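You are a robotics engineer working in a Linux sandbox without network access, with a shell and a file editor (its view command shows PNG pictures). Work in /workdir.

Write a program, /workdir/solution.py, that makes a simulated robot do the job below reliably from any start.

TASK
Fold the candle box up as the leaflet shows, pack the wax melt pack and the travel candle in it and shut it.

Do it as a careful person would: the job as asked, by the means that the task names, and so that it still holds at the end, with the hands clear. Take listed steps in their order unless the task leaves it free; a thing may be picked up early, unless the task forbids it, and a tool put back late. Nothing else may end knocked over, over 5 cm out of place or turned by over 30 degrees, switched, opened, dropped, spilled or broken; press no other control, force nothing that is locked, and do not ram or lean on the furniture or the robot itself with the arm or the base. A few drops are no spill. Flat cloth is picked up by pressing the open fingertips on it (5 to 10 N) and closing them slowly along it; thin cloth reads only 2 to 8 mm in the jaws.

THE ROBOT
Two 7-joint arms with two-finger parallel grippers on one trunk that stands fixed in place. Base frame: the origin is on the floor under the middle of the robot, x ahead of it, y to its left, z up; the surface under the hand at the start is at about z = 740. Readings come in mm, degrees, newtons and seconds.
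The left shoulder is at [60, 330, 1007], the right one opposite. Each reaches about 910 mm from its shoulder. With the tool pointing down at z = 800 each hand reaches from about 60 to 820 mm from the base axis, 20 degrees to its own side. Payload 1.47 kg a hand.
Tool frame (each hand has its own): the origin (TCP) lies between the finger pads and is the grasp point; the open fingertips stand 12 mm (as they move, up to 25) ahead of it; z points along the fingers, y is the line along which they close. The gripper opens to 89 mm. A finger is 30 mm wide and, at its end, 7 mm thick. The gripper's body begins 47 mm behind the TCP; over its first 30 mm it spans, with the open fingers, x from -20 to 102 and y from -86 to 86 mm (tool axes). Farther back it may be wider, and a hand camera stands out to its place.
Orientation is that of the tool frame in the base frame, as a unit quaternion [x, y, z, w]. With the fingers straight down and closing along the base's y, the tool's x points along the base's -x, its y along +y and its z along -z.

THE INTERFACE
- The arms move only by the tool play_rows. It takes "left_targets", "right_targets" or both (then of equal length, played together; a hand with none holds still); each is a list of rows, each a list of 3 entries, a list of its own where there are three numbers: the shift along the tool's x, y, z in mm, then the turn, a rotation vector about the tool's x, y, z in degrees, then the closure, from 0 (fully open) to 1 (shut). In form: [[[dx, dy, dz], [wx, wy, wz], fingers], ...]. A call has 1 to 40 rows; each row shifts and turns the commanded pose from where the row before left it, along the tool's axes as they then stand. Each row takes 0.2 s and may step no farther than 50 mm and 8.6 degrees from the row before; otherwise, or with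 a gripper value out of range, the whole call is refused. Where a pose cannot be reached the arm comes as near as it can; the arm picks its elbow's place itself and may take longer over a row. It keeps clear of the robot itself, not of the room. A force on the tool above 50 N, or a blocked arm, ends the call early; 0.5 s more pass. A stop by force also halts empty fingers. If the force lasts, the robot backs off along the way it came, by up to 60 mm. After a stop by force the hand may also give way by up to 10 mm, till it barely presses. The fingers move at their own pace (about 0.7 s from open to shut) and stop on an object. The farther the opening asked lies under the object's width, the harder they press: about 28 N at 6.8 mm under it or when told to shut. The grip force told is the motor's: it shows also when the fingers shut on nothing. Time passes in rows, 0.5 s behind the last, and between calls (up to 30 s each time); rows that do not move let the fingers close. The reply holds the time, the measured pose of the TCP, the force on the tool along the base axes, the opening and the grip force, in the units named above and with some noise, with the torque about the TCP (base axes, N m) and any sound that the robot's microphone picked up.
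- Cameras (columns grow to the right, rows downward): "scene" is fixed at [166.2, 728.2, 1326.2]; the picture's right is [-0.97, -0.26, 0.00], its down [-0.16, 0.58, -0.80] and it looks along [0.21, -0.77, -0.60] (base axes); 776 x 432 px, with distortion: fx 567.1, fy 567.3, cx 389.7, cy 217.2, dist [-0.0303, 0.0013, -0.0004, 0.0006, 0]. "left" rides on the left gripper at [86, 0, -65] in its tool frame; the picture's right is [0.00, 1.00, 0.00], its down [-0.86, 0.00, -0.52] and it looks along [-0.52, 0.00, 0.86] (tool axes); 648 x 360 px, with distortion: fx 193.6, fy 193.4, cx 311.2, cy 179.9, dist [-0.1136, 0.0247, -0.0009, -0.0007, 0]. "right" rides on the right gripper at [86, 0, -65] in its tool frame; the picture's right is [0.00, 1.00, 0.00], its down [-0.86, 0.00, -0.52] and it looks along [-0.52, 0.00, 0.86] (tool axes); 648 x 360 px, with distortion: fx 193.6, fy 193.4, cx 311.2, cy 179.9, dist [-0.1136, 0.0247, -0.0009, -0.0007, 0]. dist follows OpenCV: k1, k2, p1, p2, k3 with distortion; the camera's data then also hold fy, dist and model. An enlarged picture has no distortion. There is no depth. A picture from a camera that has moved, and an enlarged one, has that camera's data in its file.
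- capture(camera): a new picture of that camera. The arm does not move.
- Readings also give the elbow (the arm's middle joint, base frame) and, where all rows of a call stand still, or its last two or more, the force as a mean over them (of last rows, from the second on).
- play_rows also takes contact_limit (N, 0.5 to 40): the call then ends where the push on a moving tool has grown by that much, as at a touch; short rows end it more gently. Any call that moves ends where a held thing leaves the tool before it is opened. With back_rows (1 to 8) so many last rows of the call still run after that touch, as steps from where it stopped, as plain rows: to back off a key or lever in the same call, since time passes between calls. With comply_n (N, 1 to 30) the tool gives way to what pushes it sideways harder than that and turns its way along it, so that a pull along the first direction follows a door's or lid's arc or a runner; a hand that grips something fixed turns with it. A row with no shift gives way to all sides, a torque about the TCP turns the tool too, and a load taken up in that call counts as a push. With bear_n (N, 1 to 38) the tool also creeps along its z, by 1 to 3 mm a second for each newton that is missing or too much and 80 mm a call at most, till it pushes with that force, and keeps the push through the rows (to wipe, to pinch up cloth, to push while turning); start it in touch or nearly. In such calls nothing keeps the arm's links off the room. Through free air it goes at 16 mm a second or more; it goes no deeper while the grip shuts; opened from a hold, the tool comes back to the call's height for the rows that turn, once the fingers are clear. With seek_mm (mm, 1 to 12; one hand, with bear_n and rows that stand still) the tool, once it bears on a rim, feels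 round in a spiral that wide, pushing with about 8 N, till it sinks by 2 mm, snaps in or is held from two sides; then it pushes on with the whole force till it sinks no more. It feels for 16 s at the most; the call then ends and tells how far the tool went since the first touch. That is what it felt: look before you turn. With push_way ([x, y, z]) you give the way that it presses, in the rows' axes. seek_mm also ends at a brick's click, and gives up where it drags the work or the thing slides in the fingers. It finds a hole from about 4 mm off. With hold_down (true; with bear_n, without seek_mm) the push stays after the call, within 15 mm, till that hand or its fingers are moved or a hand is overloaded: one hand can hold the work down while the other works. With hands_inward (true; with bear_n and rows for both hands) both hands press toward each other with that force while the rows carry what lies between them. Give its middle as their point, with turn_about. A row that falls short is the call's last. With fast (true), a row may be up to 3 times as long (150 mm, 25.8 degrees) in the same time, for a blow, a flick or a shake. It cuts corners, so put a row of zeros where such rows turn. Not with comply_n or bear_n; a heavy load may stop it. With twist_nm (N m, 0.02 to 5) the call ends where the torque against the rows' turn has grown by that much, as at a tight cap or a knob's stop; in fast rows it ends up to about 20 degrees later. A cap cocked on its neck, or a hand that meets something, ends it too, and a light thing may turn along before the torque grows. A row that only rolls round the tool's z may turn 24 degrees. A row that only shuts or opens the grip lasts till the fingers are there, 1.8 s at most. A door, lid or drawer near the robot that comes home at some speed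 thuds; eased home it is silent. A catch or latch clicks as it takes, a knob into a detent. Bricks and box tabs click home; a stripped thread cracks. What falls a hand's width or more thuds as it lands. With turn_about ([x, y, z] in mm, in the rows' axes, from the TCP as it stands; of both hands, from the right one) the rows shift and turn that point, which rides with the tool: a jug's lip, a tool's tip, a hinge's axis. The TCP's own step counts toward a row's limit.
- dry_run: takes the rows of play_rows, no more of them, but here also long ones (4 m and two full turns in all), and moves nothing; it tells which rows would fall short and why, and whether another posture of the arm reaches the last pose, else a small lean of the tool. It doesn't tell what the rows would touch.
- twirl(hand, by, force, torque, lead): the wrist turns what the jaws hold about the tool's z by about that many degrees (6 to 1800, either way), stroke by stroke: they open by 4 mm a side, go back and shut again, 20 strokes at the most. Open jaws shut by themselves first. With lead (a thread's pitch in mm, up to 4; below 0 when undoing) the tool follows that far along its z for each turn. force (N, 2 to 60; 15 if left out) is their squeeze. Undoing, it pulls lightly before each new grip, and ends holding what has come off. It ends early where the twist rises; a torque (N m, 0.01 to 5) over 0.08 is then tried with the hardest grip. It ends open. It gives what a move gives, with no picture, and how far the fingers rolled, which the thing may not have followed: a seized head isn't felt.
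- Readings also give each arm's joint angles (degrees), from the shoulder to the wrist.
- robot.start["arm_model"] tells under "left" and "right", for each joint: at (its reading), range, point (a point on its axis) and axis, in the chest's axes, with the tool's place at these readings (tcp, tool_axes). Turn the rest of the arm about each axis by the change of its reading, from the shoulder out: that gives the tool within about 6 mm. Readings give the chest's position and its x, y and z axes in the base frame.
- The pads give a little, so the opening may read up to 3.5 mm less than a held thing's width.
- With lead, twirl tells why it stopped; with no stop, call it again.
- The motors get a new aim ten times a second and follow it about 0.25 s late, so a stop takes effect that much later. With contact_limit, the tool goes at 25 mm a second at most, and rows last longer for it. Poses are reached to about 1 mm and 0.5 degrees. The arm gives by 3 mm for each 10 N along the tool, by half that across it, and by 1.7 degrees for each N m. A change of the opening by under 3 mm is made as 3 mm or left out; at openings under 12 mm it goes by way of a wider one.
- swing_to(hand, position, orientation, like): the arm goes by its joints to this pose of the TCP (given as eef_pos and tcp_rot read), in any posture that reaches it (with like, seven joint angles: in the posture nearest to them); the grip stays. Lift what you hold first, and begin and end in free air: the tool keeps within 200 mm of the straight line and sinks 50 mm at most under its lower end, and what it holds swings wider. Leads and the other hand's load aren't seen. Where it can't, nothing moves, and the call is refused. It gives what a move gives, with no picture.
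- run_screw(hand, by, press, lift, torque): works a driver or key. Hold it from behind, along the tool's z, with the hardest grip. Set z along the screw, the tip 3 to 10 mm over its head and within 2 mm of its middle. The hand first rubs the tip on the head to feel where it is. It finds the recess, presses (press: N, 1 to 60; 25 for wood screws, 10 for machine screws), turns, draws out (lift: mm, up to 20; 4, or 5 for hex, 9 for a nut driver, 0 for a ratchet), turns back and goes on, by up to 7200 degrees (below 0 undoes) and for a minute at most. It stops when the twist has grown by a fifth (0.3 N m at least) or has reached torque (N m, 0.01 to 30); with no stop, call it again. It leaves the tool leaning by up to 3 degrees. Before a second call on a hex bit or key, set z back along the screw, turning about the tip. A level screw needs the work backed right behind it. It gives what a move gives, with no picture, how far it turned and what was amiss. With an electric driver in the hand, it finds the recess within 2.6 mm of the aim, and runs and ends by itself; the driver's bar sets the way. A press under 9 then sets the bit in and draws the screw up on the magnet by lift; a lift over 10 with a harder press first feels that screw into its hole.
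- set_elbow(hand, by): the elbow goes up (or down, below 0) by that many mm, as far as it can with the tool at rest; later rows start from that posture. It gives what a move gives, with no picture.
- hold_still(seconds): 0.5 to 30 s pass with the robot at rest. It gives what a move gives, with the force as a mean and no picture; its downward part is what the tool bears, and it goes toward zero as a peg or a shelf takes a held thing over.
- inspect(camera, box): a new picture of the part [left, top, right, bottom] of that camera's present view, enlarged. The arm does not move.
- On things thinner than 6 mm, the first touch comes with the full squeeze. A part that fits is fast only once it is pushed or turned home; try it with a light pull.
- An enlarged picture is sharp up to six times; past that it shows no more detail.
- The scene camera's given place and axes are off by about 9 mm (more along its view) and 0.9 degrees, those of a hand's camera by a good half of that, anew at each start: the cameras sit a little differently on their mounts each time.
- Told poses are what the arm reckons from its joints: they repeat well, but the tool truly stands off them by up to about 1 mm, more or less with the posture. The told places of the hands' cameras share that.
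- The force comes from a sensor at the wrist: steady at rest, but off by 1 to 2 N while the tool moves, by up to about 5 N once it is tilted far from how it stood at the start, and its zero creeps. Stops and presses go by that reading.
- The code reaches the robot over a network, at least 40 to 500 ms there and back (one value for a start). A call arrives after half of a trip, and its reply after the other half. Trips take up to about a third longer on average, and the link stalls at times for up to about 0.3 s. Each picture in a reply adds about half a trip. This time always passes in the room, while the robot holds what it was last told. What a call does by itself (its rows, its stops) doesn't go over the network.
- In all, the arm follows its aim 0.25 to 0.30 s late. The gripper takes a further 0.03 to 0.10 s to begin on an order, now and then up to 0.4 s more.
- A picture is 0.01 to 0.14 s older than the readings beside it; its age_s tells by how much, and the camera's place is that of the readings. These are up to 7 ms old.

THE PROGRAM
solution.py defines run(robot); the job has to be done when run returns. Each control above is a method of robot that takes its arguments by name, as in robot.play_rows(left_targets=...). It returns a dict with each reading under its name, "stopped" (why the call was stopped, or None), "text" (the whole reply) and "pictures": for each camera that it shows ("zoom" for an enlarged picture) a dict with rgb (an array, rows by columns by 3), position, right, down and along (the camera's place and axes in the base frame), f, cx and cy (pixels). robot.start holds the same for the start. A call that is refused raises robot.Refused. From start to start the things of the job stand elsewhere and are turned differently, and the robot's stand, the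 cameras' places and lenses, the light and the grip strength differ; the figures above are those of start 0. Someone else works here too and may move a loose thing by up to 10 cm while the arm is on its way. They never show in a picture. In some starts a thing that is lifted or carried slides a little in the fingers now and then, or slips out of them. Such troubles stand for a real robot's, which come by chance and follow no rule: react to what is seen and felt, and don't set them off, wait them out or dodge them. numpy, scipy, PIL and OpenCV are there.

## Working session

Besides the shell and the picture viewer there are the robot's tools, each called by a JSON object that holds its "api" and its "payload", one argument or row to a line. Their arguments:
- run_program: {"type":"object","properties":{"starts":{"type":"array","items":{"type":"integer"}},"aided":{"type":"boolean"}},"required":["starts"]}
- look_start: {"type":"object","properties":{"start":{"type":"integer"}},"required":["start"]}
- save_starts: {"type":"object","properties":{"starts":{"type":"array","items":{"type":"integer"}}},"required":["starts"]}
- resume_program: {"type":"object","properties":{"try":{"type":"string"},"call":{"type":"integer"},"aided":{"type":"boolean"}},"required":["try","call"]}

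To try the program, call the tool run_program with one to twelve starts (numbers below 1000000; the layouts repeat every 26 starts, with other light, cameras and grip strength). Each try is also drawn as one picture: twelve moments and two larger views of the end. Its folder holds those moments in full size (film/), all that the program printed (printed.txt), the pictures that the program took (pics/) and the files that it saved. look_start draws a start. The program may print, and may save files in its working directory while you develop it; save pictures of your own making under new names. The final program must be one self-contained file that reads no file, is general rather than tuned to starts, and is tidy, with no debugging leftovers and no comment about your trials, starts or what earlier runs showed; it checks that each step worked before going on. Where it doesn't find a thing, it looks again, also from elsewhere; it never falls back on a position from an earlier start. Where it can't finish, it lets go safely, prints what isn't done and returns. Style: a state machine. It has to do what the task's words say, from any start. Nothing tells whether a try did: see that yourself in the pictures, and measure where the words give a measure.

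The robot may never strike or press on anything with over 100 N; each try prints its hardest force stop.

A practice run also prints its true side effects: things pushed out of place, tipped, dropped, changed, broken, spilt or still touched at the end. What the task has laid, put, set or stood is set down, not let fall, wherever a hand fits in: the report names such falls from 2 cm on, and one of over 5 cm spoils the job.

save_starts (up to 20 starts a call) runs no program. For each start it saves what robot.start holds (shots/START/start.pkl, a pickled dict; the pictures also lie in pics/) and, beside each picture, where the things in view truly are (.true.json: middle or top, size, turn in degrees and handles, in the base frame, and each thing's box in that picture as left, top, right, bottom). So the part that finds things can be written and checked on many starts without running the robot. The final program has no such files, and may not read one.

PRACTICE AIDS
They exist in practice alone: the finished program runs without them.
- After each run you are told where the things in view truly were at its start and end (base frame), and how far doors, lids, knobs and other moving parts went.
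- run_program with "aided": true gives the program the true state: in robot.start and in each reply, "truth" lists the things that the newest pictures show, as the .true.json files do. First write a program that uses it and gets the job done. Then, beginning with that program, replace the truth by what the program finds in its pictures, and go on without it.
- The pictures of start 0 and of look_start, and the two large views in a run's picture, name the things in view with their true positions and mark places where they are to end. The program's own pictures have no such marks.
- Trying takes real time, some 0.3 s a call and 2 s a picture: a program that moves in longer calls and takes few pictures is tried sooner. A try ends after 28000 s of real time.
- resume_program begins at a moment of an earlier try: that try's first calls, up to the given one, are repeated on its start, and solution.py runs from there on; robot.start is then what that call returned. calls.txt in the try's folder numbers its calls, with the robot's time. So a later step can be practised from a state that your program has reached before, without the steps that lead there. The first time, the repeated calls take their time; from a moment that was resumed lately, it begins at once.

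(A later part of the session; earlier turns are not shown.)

View /workdir/runs/086_start233/film.png

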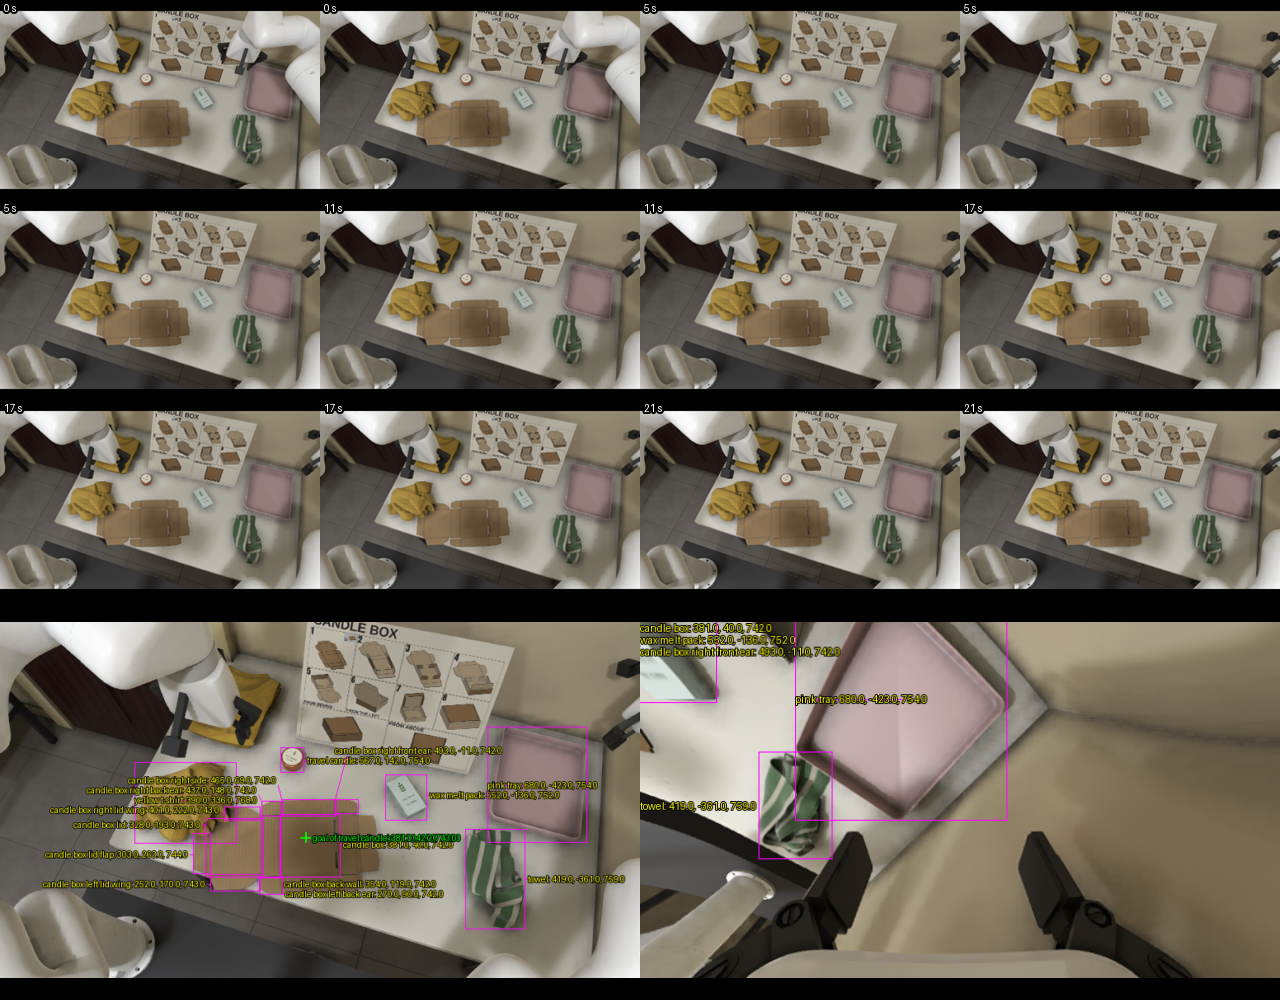

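```bash
cd /workdir; cat src/p1_base.py
```

```text
"""Folds the candle box, packs the wax melt pack and the travel candle in it and shuts it.

The job is a state machine (class Job). Every state looks first, acts, and checks what it did.
Motions are written in the box frame: origin in the middle of the box floor on the table,
+Y toward the lid, +X toward the side that is nearer to the robot, z up. The "front" hand works
at the front wall, the "rear" hand at the lid. Lengths are in mm, angles in degrees, forces in N.
"""
import copy
import re
from collections import Counter, namedtuple
from contextlib import suppress
from functools import partial
from itertools import product, takewhile

import cv2
import numpy as np
from scipy.spatial.transform import Rotation

TABLE = 740.0
X, Y, UP = np.eye(3)


class Failed(Exception):
    """A step did not work."""


# ---------------------------------------------------------------------------- geometry

def vec(*values):
    return np.array(values, float)


def sind(angle):
    return np.sin(np.radians(angle))


def cosd(angle):
    return np.cos(np.radians(angle))


def turn(axis, angle):
    """The rotation about a unit axis."""
    return cv2.Rodrigues(np.radians(angle) * np.asarray(axis, float))[0]


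def rotation_between(start, end):
    """The rotation vector that takes one frame to another, in the first one's axes."""
    return Rotation.from_matrix(start.T @ end).as_rotvec(degrees=True)


def unit(vector):
    return vector / np.linalg.norm(vector)


def frame(z, x):
    z = unit(z)
    x = unit(x - z * (x @ z))
    return np.column_stack([x, np.cross(z, x), z])


def cuboid(low, high):
    return np.array(list(product(*zip(low, high))), float)


# ---------------------------------------------------------------------------- arms and grippers

OPEN = 88.8
PAD_HALF_WIDTH = 15.0
PAD_THICKNESS = 6.5
GRIPPER_SOLIDS = [cuboid((-24, -56, z - 28), (36, 56, z)) for z in range(-44, -200, -28)] + [
    cuboid((30, -22, -104), (114, 22, -60)), cuboid((-58, -22, -124), (-24, 22, -76))]
# Balls round the gripper, with some room: x, y, z in the tool frame and the radius.
GRIPPER_BALLS = np.array([(0, 0, -255, 50), (0, 0, -215, 50), (0, 0, -175, 50),
                          (-38, 0, -100, 32), (60, 0, -82, 28), (93, 0, -82, 30),
                          *((0, side * y, z, radius) for side in (1, -1) for y, z, radius in
                            ((22, -130, 42), (22, -75, 42), (62, -42, 26), (30, 0, 28)))], float)
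# Balls round an arm, with more room: the link (upper arm, elbow, forearm, wrist), the percentage
# of its length, the offset to the arm's outer side and the radius.
ARM_BALLS = np.array([(0, 0, -85, 76), (0, 20, -85, 76), (0, 40, -85, 76), (0, 40, 0, 76), (0, 80, 0, 76),
                      (1, 0, -25, 74), (1, 0, 50, 74), (1, 45, 65, 62), (1, 90, 55, 62),
                      (2, 45, 0, 68), (2, 60, 0, 68), (2, 75, 0, 68), (2, 85, 40, 58), (2, 100, 45, 58),
                      (3, 0, 0, 64), (3, 0, -20, 64), (3, 50, -10, 64)])
MAST = vec(-95, 0)      # the post between the robot's arms

Way = namedtuple("Way", "position axes closure")


def tool(camera, lean=0.0, toward=0.0):
    """Fingers down, the camera at one azimuth, the wrist leant toward another."""
    upright = frame(-UP, vec(cosd(camera), sind(camera), 0))
    return turn((-sind(toward), cosd(toward), 0), lean) @ upright


def tip_depth(width):
    """How far the fingertips stand ahead of the TCP at this opening."""
    return np.sqrt(55.0 ** 2 - (width / 2 - 8.9) ** 2) - 29.8


FINGER_EDGE = (-PAD_HALF_WIDTH, 0, tip_depth(0))    # the shut fingertips' edge away from the camera


def closure(width):
    return float(np.clip(1 - width / OPEN, 0, 1))


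def divide(start, end, count):
    """So many even steps from one waypoint to the next."""
    spin = np.radians(rotation_between(start.axes, end.axes))
    return [Way(start.position + share * (end.position - start.position),
                start.axes @ cv2.Rodrigues(share * spin)[0], end.closure)
            for share in np.arange(1, count + 1) / count]


def steps_needed(start, end, step):
    shift = np.linalg.norm(end.position - start.position)
    spin = rotation_between(start.axes, end.axes)
    most = 23.0 if shift < 0.01 and np.linalg.norm(spin[:2]) < 0.01 else 8.0
    return int(np.ceil(max(shift / step, np.linalg.norm(spin) / most, 0.5) - 1e-6))


def gripper_balls(position, axes):
    return np.c_[position + GRIPPER_BALLS[:, :3] @ axes.T, GRIPPER_BALLS[:, 3]]


def crowding(balls, others):
    """Grows as two sets of balls overlap; each is given moment by moment, or once if it is at rest."""
    if balls.ndim == others.ndim == 3:
        balls, others = balls[:len(others)], others[:len(balls)]
    ours, theirs = balls[..., :, None, :], others[..., None, :, :]
    overlap = ours[..., 3] + theirs[..., 3] - np.linalg.norm(ours[..., :3] - theirs[..., :3], axis=-1)
    return ((np.maximum(0, overlap.max(axis=(0, 2))) / 13) ** 4).sum()


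class Chain:
    """An arm's kinematics, for choosing postures that later rows can follow."""

    def __init__(self, start, name):
        model = start["arm_model"][name]
        chest, axes = np.array(start["chest position"]), np.array(start["chest axes"]).T
        self.outward = 1 if name == "left" else -1
        self.home = np.array(model["at"])
        self.low, self.high = np.array(model["range"]).T
        self.points = np.array(model["point"]) @ axes.T + chest
        self.axes = np.array(model["axis"]) @ axes.T
        self.axes /= np.linalg.norm(self.axes, axis=1, keepdims=True)
        self.tcp = axes @ model["tcp"] + chest
        self.tool = Rotation.from_matrix(axes @ np.array(model["tool_axes"]).T).as_matrix()
        self.side_room = np.inf if name == "left" else 450.0

    def forward(self, joints):
        """The tool's position and axes, and each joint's point and axis."""
        spin, shift = np.eye(3), np.zeros(3)
        points, axes = np.empty((7, 3)), np.empty((7, 3))
        for i, angle in enumerate(joints - self.home):
            points[i], axes[i] = spin @ self.points[i] + shift, spin @ self.axes[i]
            spin = spin @ turn(self.axes[i], angle)
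            shift = points[i] - spin @ self.points[i]
        return spin @ self.tcp + shift, spin @ self.tool, points, axes

    @staticmethod
    def jacobian(position, points, axes):
        return np.vstack([np.cross(axes, position - points).T / 300, axes.T])

    def solve(self, way, joints):
        """The joints at a waypoint, found by the least motion from these; None if out of reach."""
        for _ in range(30):
            position, axes, points, joint_axes = self.forward(joints)
            spin = axes @ cv2.Rodrigues(axes.T @ way.axes)[0].ravel()
            error = np.concatenate([(way.position - position) / 300, spin])
            size = np.linalg.norm(error)
            if size < 1e-3:
                return joints
            jacobian = self.jacobian(position, points, joint_axes)
            damped = jacobian @ jacobian.T + 1e-4 * np.eye(6)
            change = jacobian.T @ np.linalg.solve(damped, error * min(1, 0.3 / size))
            joints = joints + np.degrees(change)
        return None

    def limbs(self, position, tool_axes, points, axes):
        """Balls round the arm, from the shoulder to the wrist."""
        shoulder, elbow, wrist = points[[1, 3, 5]]
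        bend = wrist - axes[4] * (axes[4] @ (wrist - elbow))
        starts = np.array([shoulder, elbow, bend, wrist])
        ends = np.array([points[2], (bend + wrist) / 2, wrist, position - 247 * tool_axes[:, 2]])
        link, percent, offset, radius = ARM_BALLS.T
        return np.c_[starts[link] + (ends - starts)[link] * percent[:, None] / 100
                     + self.outward * axes[[1, 3, 5, 5]][link] * offset[:, None], radius]

    def strains(self, joints):
        """Penalties for an arm far out, near the mast or its shoulder, a low elbow, singularities and limits."""
        position, tool_axes, points, axes = pose = self.forward(joints)
        elbow, wrist, flange = self.outward * vec(points[3], points[5], position - 280 * tool_axes[:, 2])[:, 1]
        beyond = max(elbow + 85 * abs(axes[3, 1]), wrist + 15, flange) + 55 - self.side_room
        limbs = self.limbs(*pose)
        gap = (np.linalg.norm(limbs[:, :2] - MAST, axis=1) - limbs[:, 3]).min()
        cramp = np.linalg.norm(limbs[-5:, None, :3] - limbs[:5, :3], axis=-1).min()
        ease = np.linalg.svd(self.jacobian(position, points, axes), compute_uv=False)[-1]
        margin = np.delete(np.minimum(joints - self.low, self.high - joints), 3).min()
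        shortfalls = (beyond, 47 - gap, 140 - cramp, 1250 - points[3, 2], 0.35 - ease, 30 - abs(joints[5]), 30 - margin)
        return ((np.maximum(0, shortfalls) / (17, 11, 13, 60, 0.055, 9, 13)) ** (4, 3, 3, 2, 2, 2, 4)
                * (5, 1, 1, 1, 1, 1, 2))

    def swing_strain(self, path):
        """Grows as a swing takes the arm near things, or the tool down or off the straight line."""
        places = np.array([self.forward(joints)[0] for joints in path])
        astray = np.linalg.norm(places - np.linspace(places[0], places[-1], len(path)), axis=1).max()
        sunk = places[[0, -1], 2].min() - places[:, 2].min()
        return max(self.strains(joints)[:2].sum() for joints in path) + (astray / 110) ** 4 + (sunk / 25) ** 4

    def balls(self, joints):
        """Balls round the arm and the gripper."""
        pose = self.forward(joints)
        return np.vstack([self.limbs(*pose), gripper_balls(*pose[:2])])

    def follow(self, joints, ways):
        """The joints at each waypoint when rows lead through them, and the worst strain on the way."""
        worst, here, path = self.strains(joints), ways[0], []
        for way in ways:
            count = steps_needed(here, way, 20.0)
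            if count > 1:
                for row in divide(here, way, (count + 2) // 3):
                    reached = self.solve(row, joints)
                    joints = joints if reached is None else reached
                    worst = np.maximum(worst, 500 if reached is None else self.strains(joints))
                here = way
            path.append(joints)
        return path, worst.sum()

    def postures(self, way):
        """Some easy postures at a waypoint that differ in the elbow's place or the wrist's roll."""
        offset = way.position - self.points[0]
        bearing = -self.outward * np.degrees(np.arctan2(offset[1], offset[0]))
        found = []
        for swivel, tilt, roll in product((0, -35, 35, -70, 70, -95, 95), (-15, 15, -45, 45), (-110, 110)):
            joints = self.solve(way, vec(bearing + swivel, tilt, -swivel, 120, 0, 60, roll))
            if joints is not None:
                joints = (joints + 180) % 360 - 180
                if self.strains(joints).sum() < 50 and all(np.abs(joints - other).max() > 12 for other in found):
                    found.append(joints)
        return found

    def ends_a_swing(self, joints):
        """With the upper arm upright, a swing might end with the shoulder turned any way."""
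        return abs(joints[1]) > 8 and np.all((self.low < joints) & (joints < self.high))


# How an arm may follow waypoints: by rows alone, or after a swing into a posture. transit holds its
# balls on the way to the first waypoint, limbs the arm's balls at each of them.
Course = namedtuple("Course", "swing cost transit limbs")
Swing = namedtuple("Swing", "start end posture")


class Hand:
    """One hand: its readings and its last waypoint (aim)."""

    def __init__(self, name, readings):
        self.name, self.readings = name, readings
        self.chain = Chain(readings, name)
        self.aim = Way(self.position, self.axes, closure(self.width))

    def read(self, key):
        return np.array(self.readings[f"{self.name}_{key}"], float)

    position = property(lambda self: self.read("eef_pos"))
    axes = property(lambda self: Rotation.from_quat(self.read("tcp_rot")).as_matrix())
    force = property(lambda self: self.read("contact_force"))
    width = property(lambda self: float(self.read("grip_width")))
    joints = property(lambda self: self.read("joint angles"))

    def aim_where_it_is(self):
        self.aim = Way(self.position, self.axes, self.aim.closure)

    def shifted(self, shift=(0, 0, 0), width=None):
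        """The present aim, shifted along the base axes."""
        return Way(self.aim.position + shift, self.aim.axes,
                   self.aim.closure if width is None else closure(width))

    def aloft(self, way, other=(0, 0), room=0):
        """A waypoint near this one with room for a swing, also from the other hand's position."""
        x, y, z = way.position + 60 * UP
        if np.hypot(x - other[0], y - other[1]) < room:
            y = other[1] + room * self.chain.outward
        return Way(vec(min(x, 560), y, max(z, TABLE + 210)), way.axes, self.aim.closure)

    def courses(self, ways, other=None):
        """The courses for following waypoints; with the other hand's position, also those with a swing."""
        chain = self.chain

        def rows(joints, start, end, count):
            return chain.follow(joints, [start, *divide(start, end, count)])

        def onward(joints):
            path, strain = chain.follow(joints, [*ways, self.aloft(ways[-1])])
            return strain, np.array([chain.limbs(*chain.forward(at)) for at in path[:-1]])

        def course(swing, transit, cost, strain, limbs):
            return Course(swing, cost + strain, np.array([*map(chain.balls, transit[1:])]), limbs)
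        direct, cost = rows(self.joints, self.aim, ways[0], 9)
        found = [course(None, direct, cost / 2, *onward(direct[-1]))]
        if other is None:
            return found
        for room in (200, 120, 0):
            start = self.aloft(self.aim, other, room)
            rising, at_first = rows(self.joints, self.aim, start, 3)
            if at_first < 20:
                break
        for posture in chain.postures(ways[0]):
            rest = onward(posture)
            for end in (self.aloft(ways[0], other, 200), start._replace(axes=ways[0].axes)):
                backward, at_last = rows(posture, ways[0], end, 4)
                if chain.ends_a_swing(backward[-1]):
                    swinging = np.linspace(rising[-1], backward[-1], 10)
                    effort = 5 + np.abs(backward[-1] - rising[-1]).sum() / 300 + chain.swing_strain(swinging)
                    found.append(course(Swing(start, end, backward[-1]), [*rising, *swinging, *backward[::-1]],
                                        at_first + at_last / 2 + effort, *rest))
        return found

    def solids(self):
        """Convex hulls of the gripper's body and the forearm, which may hide things."""
        position, axes = self.position, self.axes
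        links = [*self.chain.forward(self.joints)[2][3:6], position - 230 * axes[:, 2]]
        block = cuboid((-48,) * 3, (48,) * 3)
        return ([position + solid @ axes.T for solid in GRIPPER_SOLIDS]
                + [point + block for a, b in zip(links, links[1:]) for point in np.linspace(a, b, 5)])


# One step of a rehearsed state: each hand's waypoint, and the hands that approach theirs in it.
Moment = namedtuple("Moment", "ways approaching")


class Body:
    """Moves both hands through waypoints given in the base frame."""

    def __init__(self, robot):
        self.robot = robot
        self.readings = dict(robot.start)
        self.left, self.right = self.hands = [Hand(n, self.readings) for n in ("left", "right")]
        self.script = []

    def call(self, control, **arguments):
        try:
            reply = getattr(self.robot, control)(**arguments)
        except self.robot.Refused as refusal:
            raise Failed(f"{control} was refused: {refusal}") from None
        self.readings.update(reply)
        return reply

    def require(self, fine, trouble):
        if not fine:
            raise Failed(trouble)

    def wait(self, seconds):
        self.call("hold_still", seconds=seconds)

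    def move(self, hand, *ways, **options):
        return self.play({hand: ways}, **options)

    def play(self, paths, step=35.0, **options):
        """Plays equally long lists of waypoints together; returns the last reply."""
        hands, legs = list(paths), list(zip(*paths.values()))
        for _ in range(12):
            rows, last = [], [hand.aim for hand in hands]
            for leg in legs:
                count = max(steps_needed(a, b, step) for a, b in zip(last, leg))
                rows += zip(*(divide(a, b, count) for a, b in zip(last, leg)))
                last = leg
            reply, done = self.play_rows(hands, rows[:40], options)
            stop = reply["stopped"]
            if stop and "left the tool" in stop:
                row = re.search(r"row (\d+)", stop)
                done = int(row.group(1)) - 1 if row else 0
            elif stop and "as was asked" in stop:
                return reply
            elif stop:
                raise Failed(stop)
            legs = rows[done:]
            if not legs:
                return reply
        raise Failed("the move was interrupted again and again")

    def play_rows(self, hands, rows, options):
        """Returns the reply and how many rows ran: one that falls a little short ends the call."""
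        targets = {}
        for hand, ways in zip(hands, zip(*rows)):
            targets[hand.name + "_targets"] = [
                [(a.axes.T @ (b.position - a.position)).tolist(),
                 rotation_between(a.axes, b.axes).tolist(), b.closure]
                for a, b in zip((hand.aim, *ways), ways)]
        reply = self.call("play_rows", **targets, **options)
        misses = re.findall(r"(\d+): .*?short by ([\d.]+) mm and ([\d.]+) degrees", reply["text"])
        for hand, way in zip(hands, rows[-1]):
            hand.aim = way
            if reply["stopped"] or misses:
                hand.aim_where_it_is()
            elif "bear_n" in options:
                hand.aim = way._replace(position=hand.position)
        if any(float(mm) > 4 or float(degrees) > 4 for _, mm, degrees in misses):
            raise Failed("a pose was out of reach")
        return reply, min([len(rows)] + [int(row) for row, _, _ in misses])

    def bear(self, hand, force, direction, seconds=2.0, stay=False, shift=(0, 0, 0)):
        """Pushes along a direction of the base frame; with stay, till the hand is next moved."""
        if force > 15 and -hand.force @ direction < 4:
            self.bear(hand, 8, direction, 1.0, stay)
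        way = hand.aim.axes.T @ unit(direction)
        keep = {"hold_down": True} if stay else {}
        return self.move(hand, *[hand.shifted(shift)] * round(seconds / 0.2), step=3, bear_n=force,
                         push_way=way.tolist(), **keep)

    def rise(self, height, *hands):
        """Lifts hands straight up into free air, where aim and pose agree again."""
        self.play({hand: [hand.shifted(UP * max(0, TABLE + height - hand.aim.position[2]))] * 2
                   for hand in hands})
        for hand in hands:
            if (np.linalg.norm(hand.position - hand.aim.position) > 1.5
                    or np.linalg.norm(rotation_between(hand.axes, hand.aim.axes)) > 1):
                hand.aim_where_it_is()

    def approach(self, hovers):
        """Takes hands to waypoints in free air, the farther one first, in postures fit for what is to follow."""
        ahead = self.moments_ahead(hovers)
        waiting = sorted(hovers, key=lambda hand: hovers[hand].position[0])
        while waiting:
            hand = waiting.pop()
            courses = self.best_courses(hand, ahead, bool(waiting))
            for other in waiting:
                self.give_way(other, courses[0].transit)
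            self.take_course(hand, hovers[hand], courses)

    def other(self, hand):
        return self.right if hand is self.left else self.left

    def moments_ahead(self, hovers):
        """What the script expects from this approach on."""
        while self.script and not self.script[0].approaching:
            self.script.pop(0)
        self.script = self.script[1:]
        return [Moment({hand.name: hovers.get(hand, hand.aim) for hand in self.hands}, ()), *self.script]

    def courses_ahead(self, hand, other, ahead, may_swing):
        """A hand's courses up to its next approach, past the other hand's gripper."""
        ahead = list(takewhile(lambda moment: hand.name not in moment.approaching, ahead))
        gripper = np.array([gripper_balls(*moment.ways[other.name][:2]) for moment in ahead])
        return [course._replace(cost=course.cost + crowding(course.limbs, gripper))
                for course in hand.courses([moment.ways[hand.name] for moment in ahead],
                                           other.position if may_swing else None)]

    def best_courses(self, hand, ahead, other_is_free):
        """A hand's courses that suit what lies ahead of both arms; best first."""
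        other = self.other(hand)
        standing = other.chain.balls(other.joints)
        for may_swing in (False, True):
            theirs = self.courses_ahead(other, hand, ahead, may_swing and other_is_free)
            ours = self.courses_ahead(hand, other, ahead, may_swing)
            costs = [our.cost + (0 if other_is_free else crowding(our.transit, standing))
                     + min(their.cost + crowding(our.limbs, their.limbs) for their in theirs) for our in ours]
            if costs[0] < 12:
                break
        return [ours[i]._replace(cost=costs[i]) for i in np.argsort(costs)]

    def effort(self, script):
        """The least cost of a script that begins with an approach of both hands."""
        return self.best_courses(self.right, [script[0]._replace(approaching=()), *script[1:]], True)[0].cost

    def give_way(self, hand, transit):
        """Moves a hand toward its own side till its arm is clear of the other's transit."""
        ways = [hand.shifted(distance * hand.chain.outward * Y) for distance in range(0, 301, 50)]
        for way, joints in zip(ways, hand.chain.follow(hand.joints, ways)[0]):
            if crowding(transit, hand.chain.balls(joints)) < 2:
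                break
        if way is not ways[0]:
            courses = hand.courses([way], self.other(hand).position)
            self.take_course(hand, way, sorted(courses, key=lambda course: course.cost + crowding(
                transit, course.transit[-1]) + crowding(course.transit, transit[0])))

    def take_course(self, hand, way, courses):
        """Goes to a waypoint by the first of these courses for which the robot finds a way."""
        for course in courses:
            self.require(course.cost < courses[0].cost + 100, f"the {hand.name} arm found no safe way")
            if course.swing is None or self.swing(hand, *course.swing):
                break
        self.move(hand, way, step=45.0)

    def swing(self, hand, start, end, posture):
        """Goes by rows to one waypoint and by the joints to another; tells whether the robot would."""
        if hand.aim is not start:
            self.move(hand, start, step=45.0)
            hand.aim = start
        try:
            self.call("swing_to", hand=hand.name, position=end.position.tolist(), like=posture.tolist(),
                      orientation=Rotation.from_matrix(end.axes).as_quat().tolist())
        except Failed:
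            return False
        hand.aim = end
        self.require(np.linalg.norm(hand.position - end.position) < 5 and np.abs(hand.joints - posture).max() < 40,
                     "the arm did not reach its posture")
        return True
```

```bash
cd /workdir; wc -l src/*.py; sed -n 1,420p src/p3_job.py
```

```text
   167 src/dev_tail.py
    98 src/fake.py
   497 src/p1_base.py
   440 src/p2_vision.py
  1041 src/p3_job.py
  2243 total


# ---------------------------------------------------------------------------- the workbench

class Bench(Body):
    """The hands at the box: keeps track of it and turns box-frame places into waypoints."""

    def __init__(self, robot):
        super().__init__(robot)
        self.cameras = {}
        self.box = dict.fromkeys([*HINGES, "rise", "pitch"], 0.0)
        self.front, self.rear = self.hands
        self.places, self.handled, self.packed, self.lid_pressed = {}, [], {}, False
        self.edge = self.cloths = self.region = self.snag = None
        self.turned = 0

    def to_base(self, point):
        return vec(self.box["x"], self.box["y"], TABLE) + box_axes(self.box) @ point

    def to_box(self, point):
        return box_axes(self.box).T @ (point - self.to_base((0, 0, 0)))

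    def along(self, *direction):
        return box_axes(self.box) @ direction

    def way(self, point, axes, width, offset=None):
        """The waypoint that has a point of the tool (else its tip's middle) at a point of the box."""
        offset = (0, 0, tip_depth(width)) if offset is None else offset
        return Way(self.to_base(point - axes @ offset),
                   box_axes(self.box) @ axes * (1, self.box["mirror"], 1), closure(width))

    def pad_way(self, point, axes, width, side, x=0.0):
        """Likewise for the tip of the pad that lies toward one side."""
        return self.way(point, axes, width, (x, np.sign(axes[:, 1] @ side) * width / 2, tip_depth(width)))

    def pivoted(self, way, point, axis, angle):
        """A waypoint turned about a line of the box frame."""
        axes, centre = box_axes(self.box), self.to_base(point)
        spin = axes @ turn(axis, angle) @ axes.T
        return Way(centre + spin @ (way.position - centre), spin @ way.axes, way.closure)

    def tip(self, hand, x=0.0):
        return self.to_box(hand.position + hand.axes @ (x, 0, tip_depth(hand.width)))

    def push(self, hand):
        """The force that the hand exerts, in the box frame."""
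        return -box_axes(self.box).T @ hand.force

    def view(self, hand, picture):
        if hand not in self.cameras:
            self.cameras[hand] = Camera(picture)
        return View(self.cameras[hand], picture, self.left.solids() + self.right.solids())

    def look(self, *hands):
        return [self.view(hand, self.call("capture", camera=hand.name)["pictures"][hand.name])
                for hand in hands or self.hands]

    def step_back(self):
        """Lifts the hands that are in free air, for another view."""
        for hand in self.hands:
            if hand.position[2] > TABLE + 85:
                with suppress(Failed):
                    self.move(hand, hand.shifted(50 * UP))

    def locate(self, *forms, **loose):
        """Measures the box's place and the hinges named, which may be off by the degrees given.

        Of the forms given, it takes the one that matches best.
        """
        guesses = [{**self.box, **form} for form in forms] or [self.box]
        folded = [key for key in HINGES if any(guess[key] > 3 for guess in guesses)]
        spread = {"x": 12, "y": 12, "yaw": 6, "pitch": 0.3, "rise": 0.5, **dict.fromkeys(folded, 2.5), **loose}
        steps = {"x": 32, "y": 32, "yaw": 12, **{key: off for key, off in loose.items() if off > 5}}

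        def best_fit(**place):
            fits = [(fit_box(views, start, spread), guess) for guess in ({**each, **place} for each in guesses)
                    for start in (guess, match_box(views, guess, steps))]
            return max(fits, key=lambda pair: np.divide(*pair[0].agreement.sum(axis=0) + (0, 30)))
        for _ in range(3):
            views = self.look()
            fit, guess = best_fit()
            if loose and np.hypot(fit.box["x"] - guess["x"], fit.box["y"] - guess["y"]) > 10:
                fit, guess = best_fit(**{key: fit.box[key] for key in ("x", "y", "yaw")})
            matched, telling = fit.agreement.sum(axis=0)
            if matched > 0.6 * telling and max(fit.doubt[key] for key in ("x", "y", "yaw")) < 2:
                self.box = {**guess, **{key: fit.box[key] for key in ("x", "y", "yaw", *loose)}}
                return
            self.step_back()
        raise Failed("the box was not to be made out")

    def end_of(self, hand):
        """The sign of Y on the side from which a hand comes."""
        return -1 if hand is self.front else 1

    def side_hands(self, place):
        """The hands for the near and the far side of a box at this place, so that the arms do not cross."""
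        beyond = place["y"] - 200 * box_axes({**self.box, **place})[1, 0]
        return self.hands[::-1] if beyond > 0 else self.hands

    def unpacked(self):
        return [item for item in (WAX, CANDLE) if item.name not in self.packed]

    def item_corners(self):
        """The corners of the items that were seen on the table."""
        return [corner for item in self.unpacked() if item.name in self.places
                for corner in placed(item, self.places[item.name])]

    def clear_stretch(self):
        """A y at which a finger has room beside the far edge."""
        things = [self.to_box(corner)[:2] for corner in self.item_corners()]

        def room(y):
            return min([40] + [np.linalg.norm(thing - (-122, y)) for thing in things]) - abs(y - 5) / 20
        return max(range(-40, 46, 5), key=room)

    def work_place(self, best, nearest_edge, half_width):
        """Where to work on the box: between the cloths, at the best x that edge and items allow."""
        mirror = self.box["mirror"]
        nearest_item = min((x for x, _, _ in self.item_corners()), default=np.inf)
        least, most = np.add(self.cloths, (325, -225) if mirror > 0 else (222, -302))
        return {"x": max(self.edge + nearest_edge, min(best, nearest_item - half_width - 10)),
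                "y": min(max(0, least), most), "yaw": 90.0 + 90 * mirror}

    def hold(self, hand, point, axes, force, height=2 * HALF):
        """Keeps a point pressed down with the shut fingers, and looks whether it is the right one."""
        self.move(hand, *(self.way((*point, height + z), axes, 0) for z in (55, 20, 9, 4)))
        self.bear(hand, force, -UP, stay=True)
        self.require(self.push(hand)[2] < -force / 2, "the holding hand found nothing to press on")
        self.locate()
        self.require(np.linalg.norm(self.tip(hand)[:2] - point) < 12, "the box has moved")

    def stand_on(self, hand, force, sideways):
        """Keeps a hand pressed down, its arm eased till it pushes sideways only as much as given."""
        self.bear(hand, force, -UP, stay=True)
        for _ in range(4):
            excess = self.push(hand)[:2] - sideways
            if np.linalg.norm(excess) < 1.5:
                break
            self.bear(hand, force, -UP, 1.0, stay=True, shift=self.along(*-excess / 1.2, 0))

    def pinch(self, hand, way, thickness=2 * HALF):
        """Shuts the fingers and makes sure of what is between them."""
        self.move(hand, way._replace(closure=1.0))
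        self.check_pinch(hand, thickness)

    def check_pinch(self, hand, thickness=2 * HALF):
        self.require(thickness - 1.5 < hand.width < thickness + 2,
                     f"the {hand.name} hand's fingers are {hand.width:.1f} mm apart, not {thickness:.1f}")

    def feel(self, hand, way_at, depth, direction, force, stiffness):
        """Goes deeper or back along a line till the hand pushes with about this force."""
        idle = self.push(hand) @ direction
        for _ in range(6):
            self.move(hand, *[way_at(depth)] * 2, step=4)
            missing = force - (self.push(hand) @ direction - idle)
            if abs(missing) < 1.2:
                return depth
            depth += np.clip(missing / stiffness, -4, 4)
        raise Failed("the finger did not find its touch")

    def let_go(self):
        """Sets down what is held, opens the fingers and takes both hands away, upward."""
        for hand in self.hands:
            hand.aim_where_it_is()
            try:
                if hand.width > 40 and closure(hand.width) < hand.aim.closure - 0.02:
                    self.move(hand, hand.shifted(-70 * UP), contact_limit=3, step=4)
                if hand.position[2] < TABLE + 200:
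                    width = min(hand.width + 12, OPEN) if hand.width > 1 else 0
                    self.move(hand, *[hand.shifted(width=width)] * 3)
                    self.move(hand, hand.shifted(-45 * hand.axes[:, 2]), step=12)
                self.rise(180, hand)
            except Failed as trouble:
                print(f"The {hand.name} hand could not draw back fully: {trouble}.")


def lid_frame(back, lid=0.0):
    """The lid's hinge, the direction along the lid and its inner face's normal."""
    angle = back + lid
    return (vec(0, FLOOR_Y + WALL * cosd(back), HALF + WALL * sind(back)),
            vec(0, cosd(angle), sind(angle)), vec(0, -sind(angle), cosd(angle)))


def lid_point(back, lid, x, along, inward):
    hinge, direction, normal = lid_frame(back, lid)
    return hinge + x * X + along * direction + inward * normal


# ---------------------------------------------------------------------------- the job

class Job(Bench):
    """The states: each is a method that returns the name of the next one."""

    TRIES = 4
    LEANING, ON_EDGE = 30, 62       # tilts of an item that has slipped out of the fingers
    AFTER_TROUBLE = {"free_blank": "check_snag", "fold_front_wall": "check_front_wall",
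                     **dict.fromkeys(("pack_wax", "pack_candle", "lay_item_down", "nudge_item"), "check_item"),
                     **dict.fromkeys(("tuck_wings", "raise_lid", "tuck_flap", "press_lid"), "check_lid")}

    def run(self, state="survey"):
        tries = Counter()
        while state != "done":
            tries[state] += 1
            if tries[state] > self.TRIES * (3 if state.startswith(("check", "make", "pack")) else 1):
                print(f"Not done: {state.replace('_', ' ')} and the steps after it.")
                return
            try:
                if state != "survey":
                    self.rehearse(state)
                state = getattr(self, state)()
            except Failed as trouble:
                print(f"{state}: {trouble}.")
                self.let_go()
                state = self.AFTER_TROUBLE.get(state, state)
        print("The box is folded, packed and shut.")

    def rehearse(self, state):
        """Learns a state's waypoints. At the near side the hand is turned round if that is much easier."""
        self.turned = 0
        self.script = Rehearsal(self).plan(state)
        if state.endswith("near_side"):
            self.turned = 180
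            script = Rehearsal(self).plan(state)
            if self.effort(script) + 15 < self.effort(self.script):
                self.script = script
            else:
                self.turned = 0

    # -- finding things

    def survey(self):
        """Finds the blank and the items, and from the blank's views how the cameras sit."""
        pictures = self.readings.get("pictures") or {}
        at_start = all(hand.name in pictures for hand in self.hands)
        sights = [[self.view(hand, pictures[hand.name]) for hand in self.hands] if at_start else self.look()]
        for swivel in (175, 270, 175, 90, 175, 270):
            match, x, y, _ = find_blank(sights[-1])
            self.spread_hands(*((x, y) if match > 0.4 else (440, 60)), swivel)
            sights = sights[-2:] + [self.look()]
            if len(sights) == 3 and swivel == 270 and self.calibrate(sum(sights, [])):
                break
        else:
            raise Failed("the blank was not found")
        views = sum(sights, [])
        mirror = self.box["mirror"] = 1 if cosd(self.box["yaw"]) < 0 else -1
        self.front, self.rear = self.hands[::mirror]
        self.edge, right, left = work_area(views, self.box)
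        self.cloths, self.snag = (right, left), find_snag(views, self.box)
        self.right.chain.side_room = 506 - (left + right) / 2
        x, y = PLAN[..., 0], PLAN[..., 1]
        self.region = (x > self.edge) & (x < self.edge + 400) & (y > right - 80) & (y < left + 100)
        for item in (WAX, CANDLE):
            place = find_item(item, views, self.region)
            if place:
                self.places[item.name] = place
        return "crease_near_side"

    def spread_hands(self, x, y, swivel):
        """Poses both hands over a spot, their cameras turned so far from the robot by way of inboard."""
        ahead, apart, height = {90: (0, 190, 260), 175: (45, 165, 220), 270: (0, 120, 160)}[swivel]
        self.approach({hand: Way(vec(max(x, 420) + ahead, min(y, 90) + side * apart, TABLE + height),
                                 tool(180 + side * swivel), 0.0)
                       for hand, side in zip(self.hands, (1, -1))})

    def calibrate(self, views):
        """Fits the blank and both cameras' mounts to views of it; tells whether they all agree."""
        cameras = list(self.cameras.values())
        for camera in cameras:
            camera.error[:] = 0
        match, x, y, yaw = find_blank(views)
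        guess = {**self.box, "x": x, "y": y, "yaw": yaw, "mirror": 1}
        fit = fit_box(views, guess, {"x": 20, "y": 20, "yaw": 6}, cameras, (14, 12, 9, 6, 4, 3, 3))
        self.box = fit.box
        return match > 0.3 and len(fit.agreement) > 4 and all(a > 0.6 * b for a, b in fit.agreement)

    # -- leaflet, step 2: the sides

    def crease_near_side(self):
        """Holds the near side flat and lifts the rest, so that the side then stands off the table."""
        holder, hand = self.side_hands(self.box)
        y, end = self.clear_stretch(), self.end_of(hand)
        holding, axes = tool(90 * end + self.turned, 12, -45 * end), tool(90 * end, 4, 180)
        self.approach({holder: self.way((88, y, 110), holding, 0), hand: self.way((-85, y, 110), axes, 70)})
        self.locate(near=8)
        self.hold(holder, (88, y), holding, 25)
        self.box.update(rise=max(self.box["near"], 0), near=0.0)
        for _ in range(3):
            self.lift_far_edge(hand, axes, y)
            self.box["rise"] = 12.0
            self.locate(rise=8)
            if self.box["rise"] > 7:
                self.rise(100, holder)
                self.box.update(near=self.box["rise"], rise=0.0)
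                return "fold_near_side"
        self.box.update(near=self.box["rise"], rise=0.0)
        raise Failed("the blank's far edge slid off the finger")

    def lift_far_edge(self, hand, axes, y):
        """Presses a pad against the far edge and takes it along, upward, by friction."""
        length = 2 * FLOOR_X + SIDE

        def at(radius, height, angle=0.0):
            point = (FLOOR_X - radius * cosd(angle), y, height + radius * sind(angle))
            return self.pad_way(point, axes, 70, -X)
        low = max(self.box["rise"] - 1.0, 0) if self.box["rise"] > 2 else 0
        self.move(hand, *(at(length + 8, z, low) for z in (45, 15, 6, 6)))
        height = 0 if low else -self.feel(hand, lambda depth: at(length + 8, -depth), -1, -UP, 2.5, 3.3)
        radius = length - self.feel(hand, lambda depth: at(length - depth, height, low), 4, X, 7.5, 1.3)
        self.move(hand, *(at(radius, height, angle) for angle in np.linspace(low, 36, 12)))
        self.wait(1.5)
        self.move(hand, *(at(radius, height, angle) for angle in (32, 28, 24, 20)),
                  at(length + 18, height, 20), self.way((-90, y, 135), axes, 70))

    def fold_near_side(self):
        hand, holder = self.side_hands(self.box)
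        self.fold_side("near", 1, hand, holder, 30 * self.end_of(hand))
        return "crease_far_side" if self.snag is None else "free_blank"

    def near_wall(self, end, height, width):
        """A hand astride the near wall, its camera toward one end."""
        lean = 90 - self.box["near"] - 2
        point = vec(FLOOR_X, -10 * end, HALF) + height * vec(sind(lean), 0, cosd(lean))
        return self.way(point, tool(90 * end, lean, 0), width)

    def free_blank(self):
        """Pinches the cloth in which the blank's end is caught, and draws the blank out of it."""
        left, right = self.hands
        end = self.end_of(left)
        wall, caught = partial(self.near_wall, -end), self.to_box(self.snag)

        def over_cloth(height, width):
            return self.way(caught + height * UP, tool(90 * end, 12, 90 * end), width)

        def slide_blank(way, **options):
            before = right.position
            reply = self.move(right, way, **options)
            self.box["x"], self.box["y"] = (self.to_base((0, 0, 0)) + right.position - before)[:2]
            return reply["stopped"]
        self.approach({left: over_cloth(120, 60), right: wall(100, 30)})
        self.locate()
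        caught = self.to_box(self.snag)
        self.move(left, over_cloth(45, 60))
        self.move(left, over_cloth(5, 60), contact_limit=6, step=4)
        height = self.tip(left)[2]
        self.move(left, *(over_cloth(height - sink, width) for sink, width in enumerate(np.linspace(48, 0, 4))))
        self.move(left, over_cloth(height + 10, 0), step=2)
        self.require(left.width > 1, "the cloth is not in the fingers")
        self.locate()
        self.move(right, *(wall(z, 30) for z in (100, 70, 45, 30, 14)))
        self.pinch(right, right.aim)
        grip, line = right.aim, self.along(*unit(caught - (FLOOR_X, 0, 0)))
        held = slide_blank(right.shifted(self.snag - 115 * line - self.to_base(caught)), contact_limit=11, step=5)
        self.check_pinch(right)
        if held:
            slide_blank(grip, step=10)
        self.play({left: [left.shifted(width=50)] * 2, right: [right.shifted(width=30)] * 2})
        self.rise(130, left, right)
        self.require(not held, "the cloth did not come off the blank")
        return "crease_far_side"

    def check_snag(self):
        """Looks anew where a cloth lies on the blank."""
        views = []
        for swivel in (175, 270):
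            self.spread_hands(self.box["x"], self.box["y"], swivel)
            views += self.look()
        self.locate(near=8)
        self.snag = find_snag(views, self.box) if views else None
        return "crease_far_side" if self.snag is None else "free_blank"

    def crease_far_side(self):
        """Slides the blank by its near wall into free room, then lifts it off the held far side."""
        goal = self.work_place(400, 90, 112)
        hand, holder = self.side_hands(goal)
        end = self.end_of(holder)
        holding, spot, wall = tool(90 * end, 30, 180), (-86, 25 * end), partial(self.near_wall, end)
        outward = holder.chain.outward
        self.approach({hand: wall(100, 30),
                       holder: Way(self.to_base(155 * UP) + (90, 150 * outward, 0), tool(90 * outward, 10), 1.0)})
        self.locate()
        self.move(hand, *(wall(height, 30) for height in (70, 45, 30, 17)))
        self.pinch(hand, hand.aim)
        self.box.update(goal)
        self.play({hand: divide(hand.aim, wall(17, 0), 16),
                   holder: divide(holder.aim, self.way((-85, 60 * end, 110), tool(90 * end, 25, 180), 0), 16)})
        self.check_pinch(hand)
        self.locate()
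        self.hold(holder, spot, holding, 22)
        grip = hand.aim

        def lifted(*angles):
            return [self.pivoted(grip, (-FLOOR_X, 0, HALF), -Y, angle) for angle in angles]
        self.move(hand, *lifted(*range(4, 39, 2)))
        self.wait(2)
        self.check_pinch(hand)
        self.move(hand, *lifted(*range(34, 13, -4)))
        self.move(holder, self.way((-85, 40 * end, 100), holding, 0))
        self.rise(100, holder)
        self.move(hand, *lifted(10, 6, 3, 0), *[grip._replace(closure=closure(30))] * 2, wall(100, 30))
        self.box["far"] = 15.0
        return "fold_far_side"

    def fold_far_side(self):
        holder, hand = self.side_hands(self.work_place(400, 90, 112))
        self.fold_side("far", -1, hand, holder, self.clear_stretch())
        return "fold_front_ears"

    def fold_side(self, name, side, hand, holder, y):
        """Runs a slanted pad under the side's edge and folds it well past upright, as it springs back."""
        outward, slant, width, bite = side * X, 30, 22, 11
        end = self.end_of(hand)
        axes = tool(self.turned - 90 * side * end, slant, 90 - 90 * side)
        holding = tool(-90 * side * end, 15, 90 + 90 * side)
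        ramp = -axes[:, 2]
        lowest = 1 + PAD_THICKNESS * sind(slant)

        def beside(height):
            return self.pad_way((side * (FLOOR_X + SIDE + 7), y, height), axes, width, outward)

        def under(angle):
```

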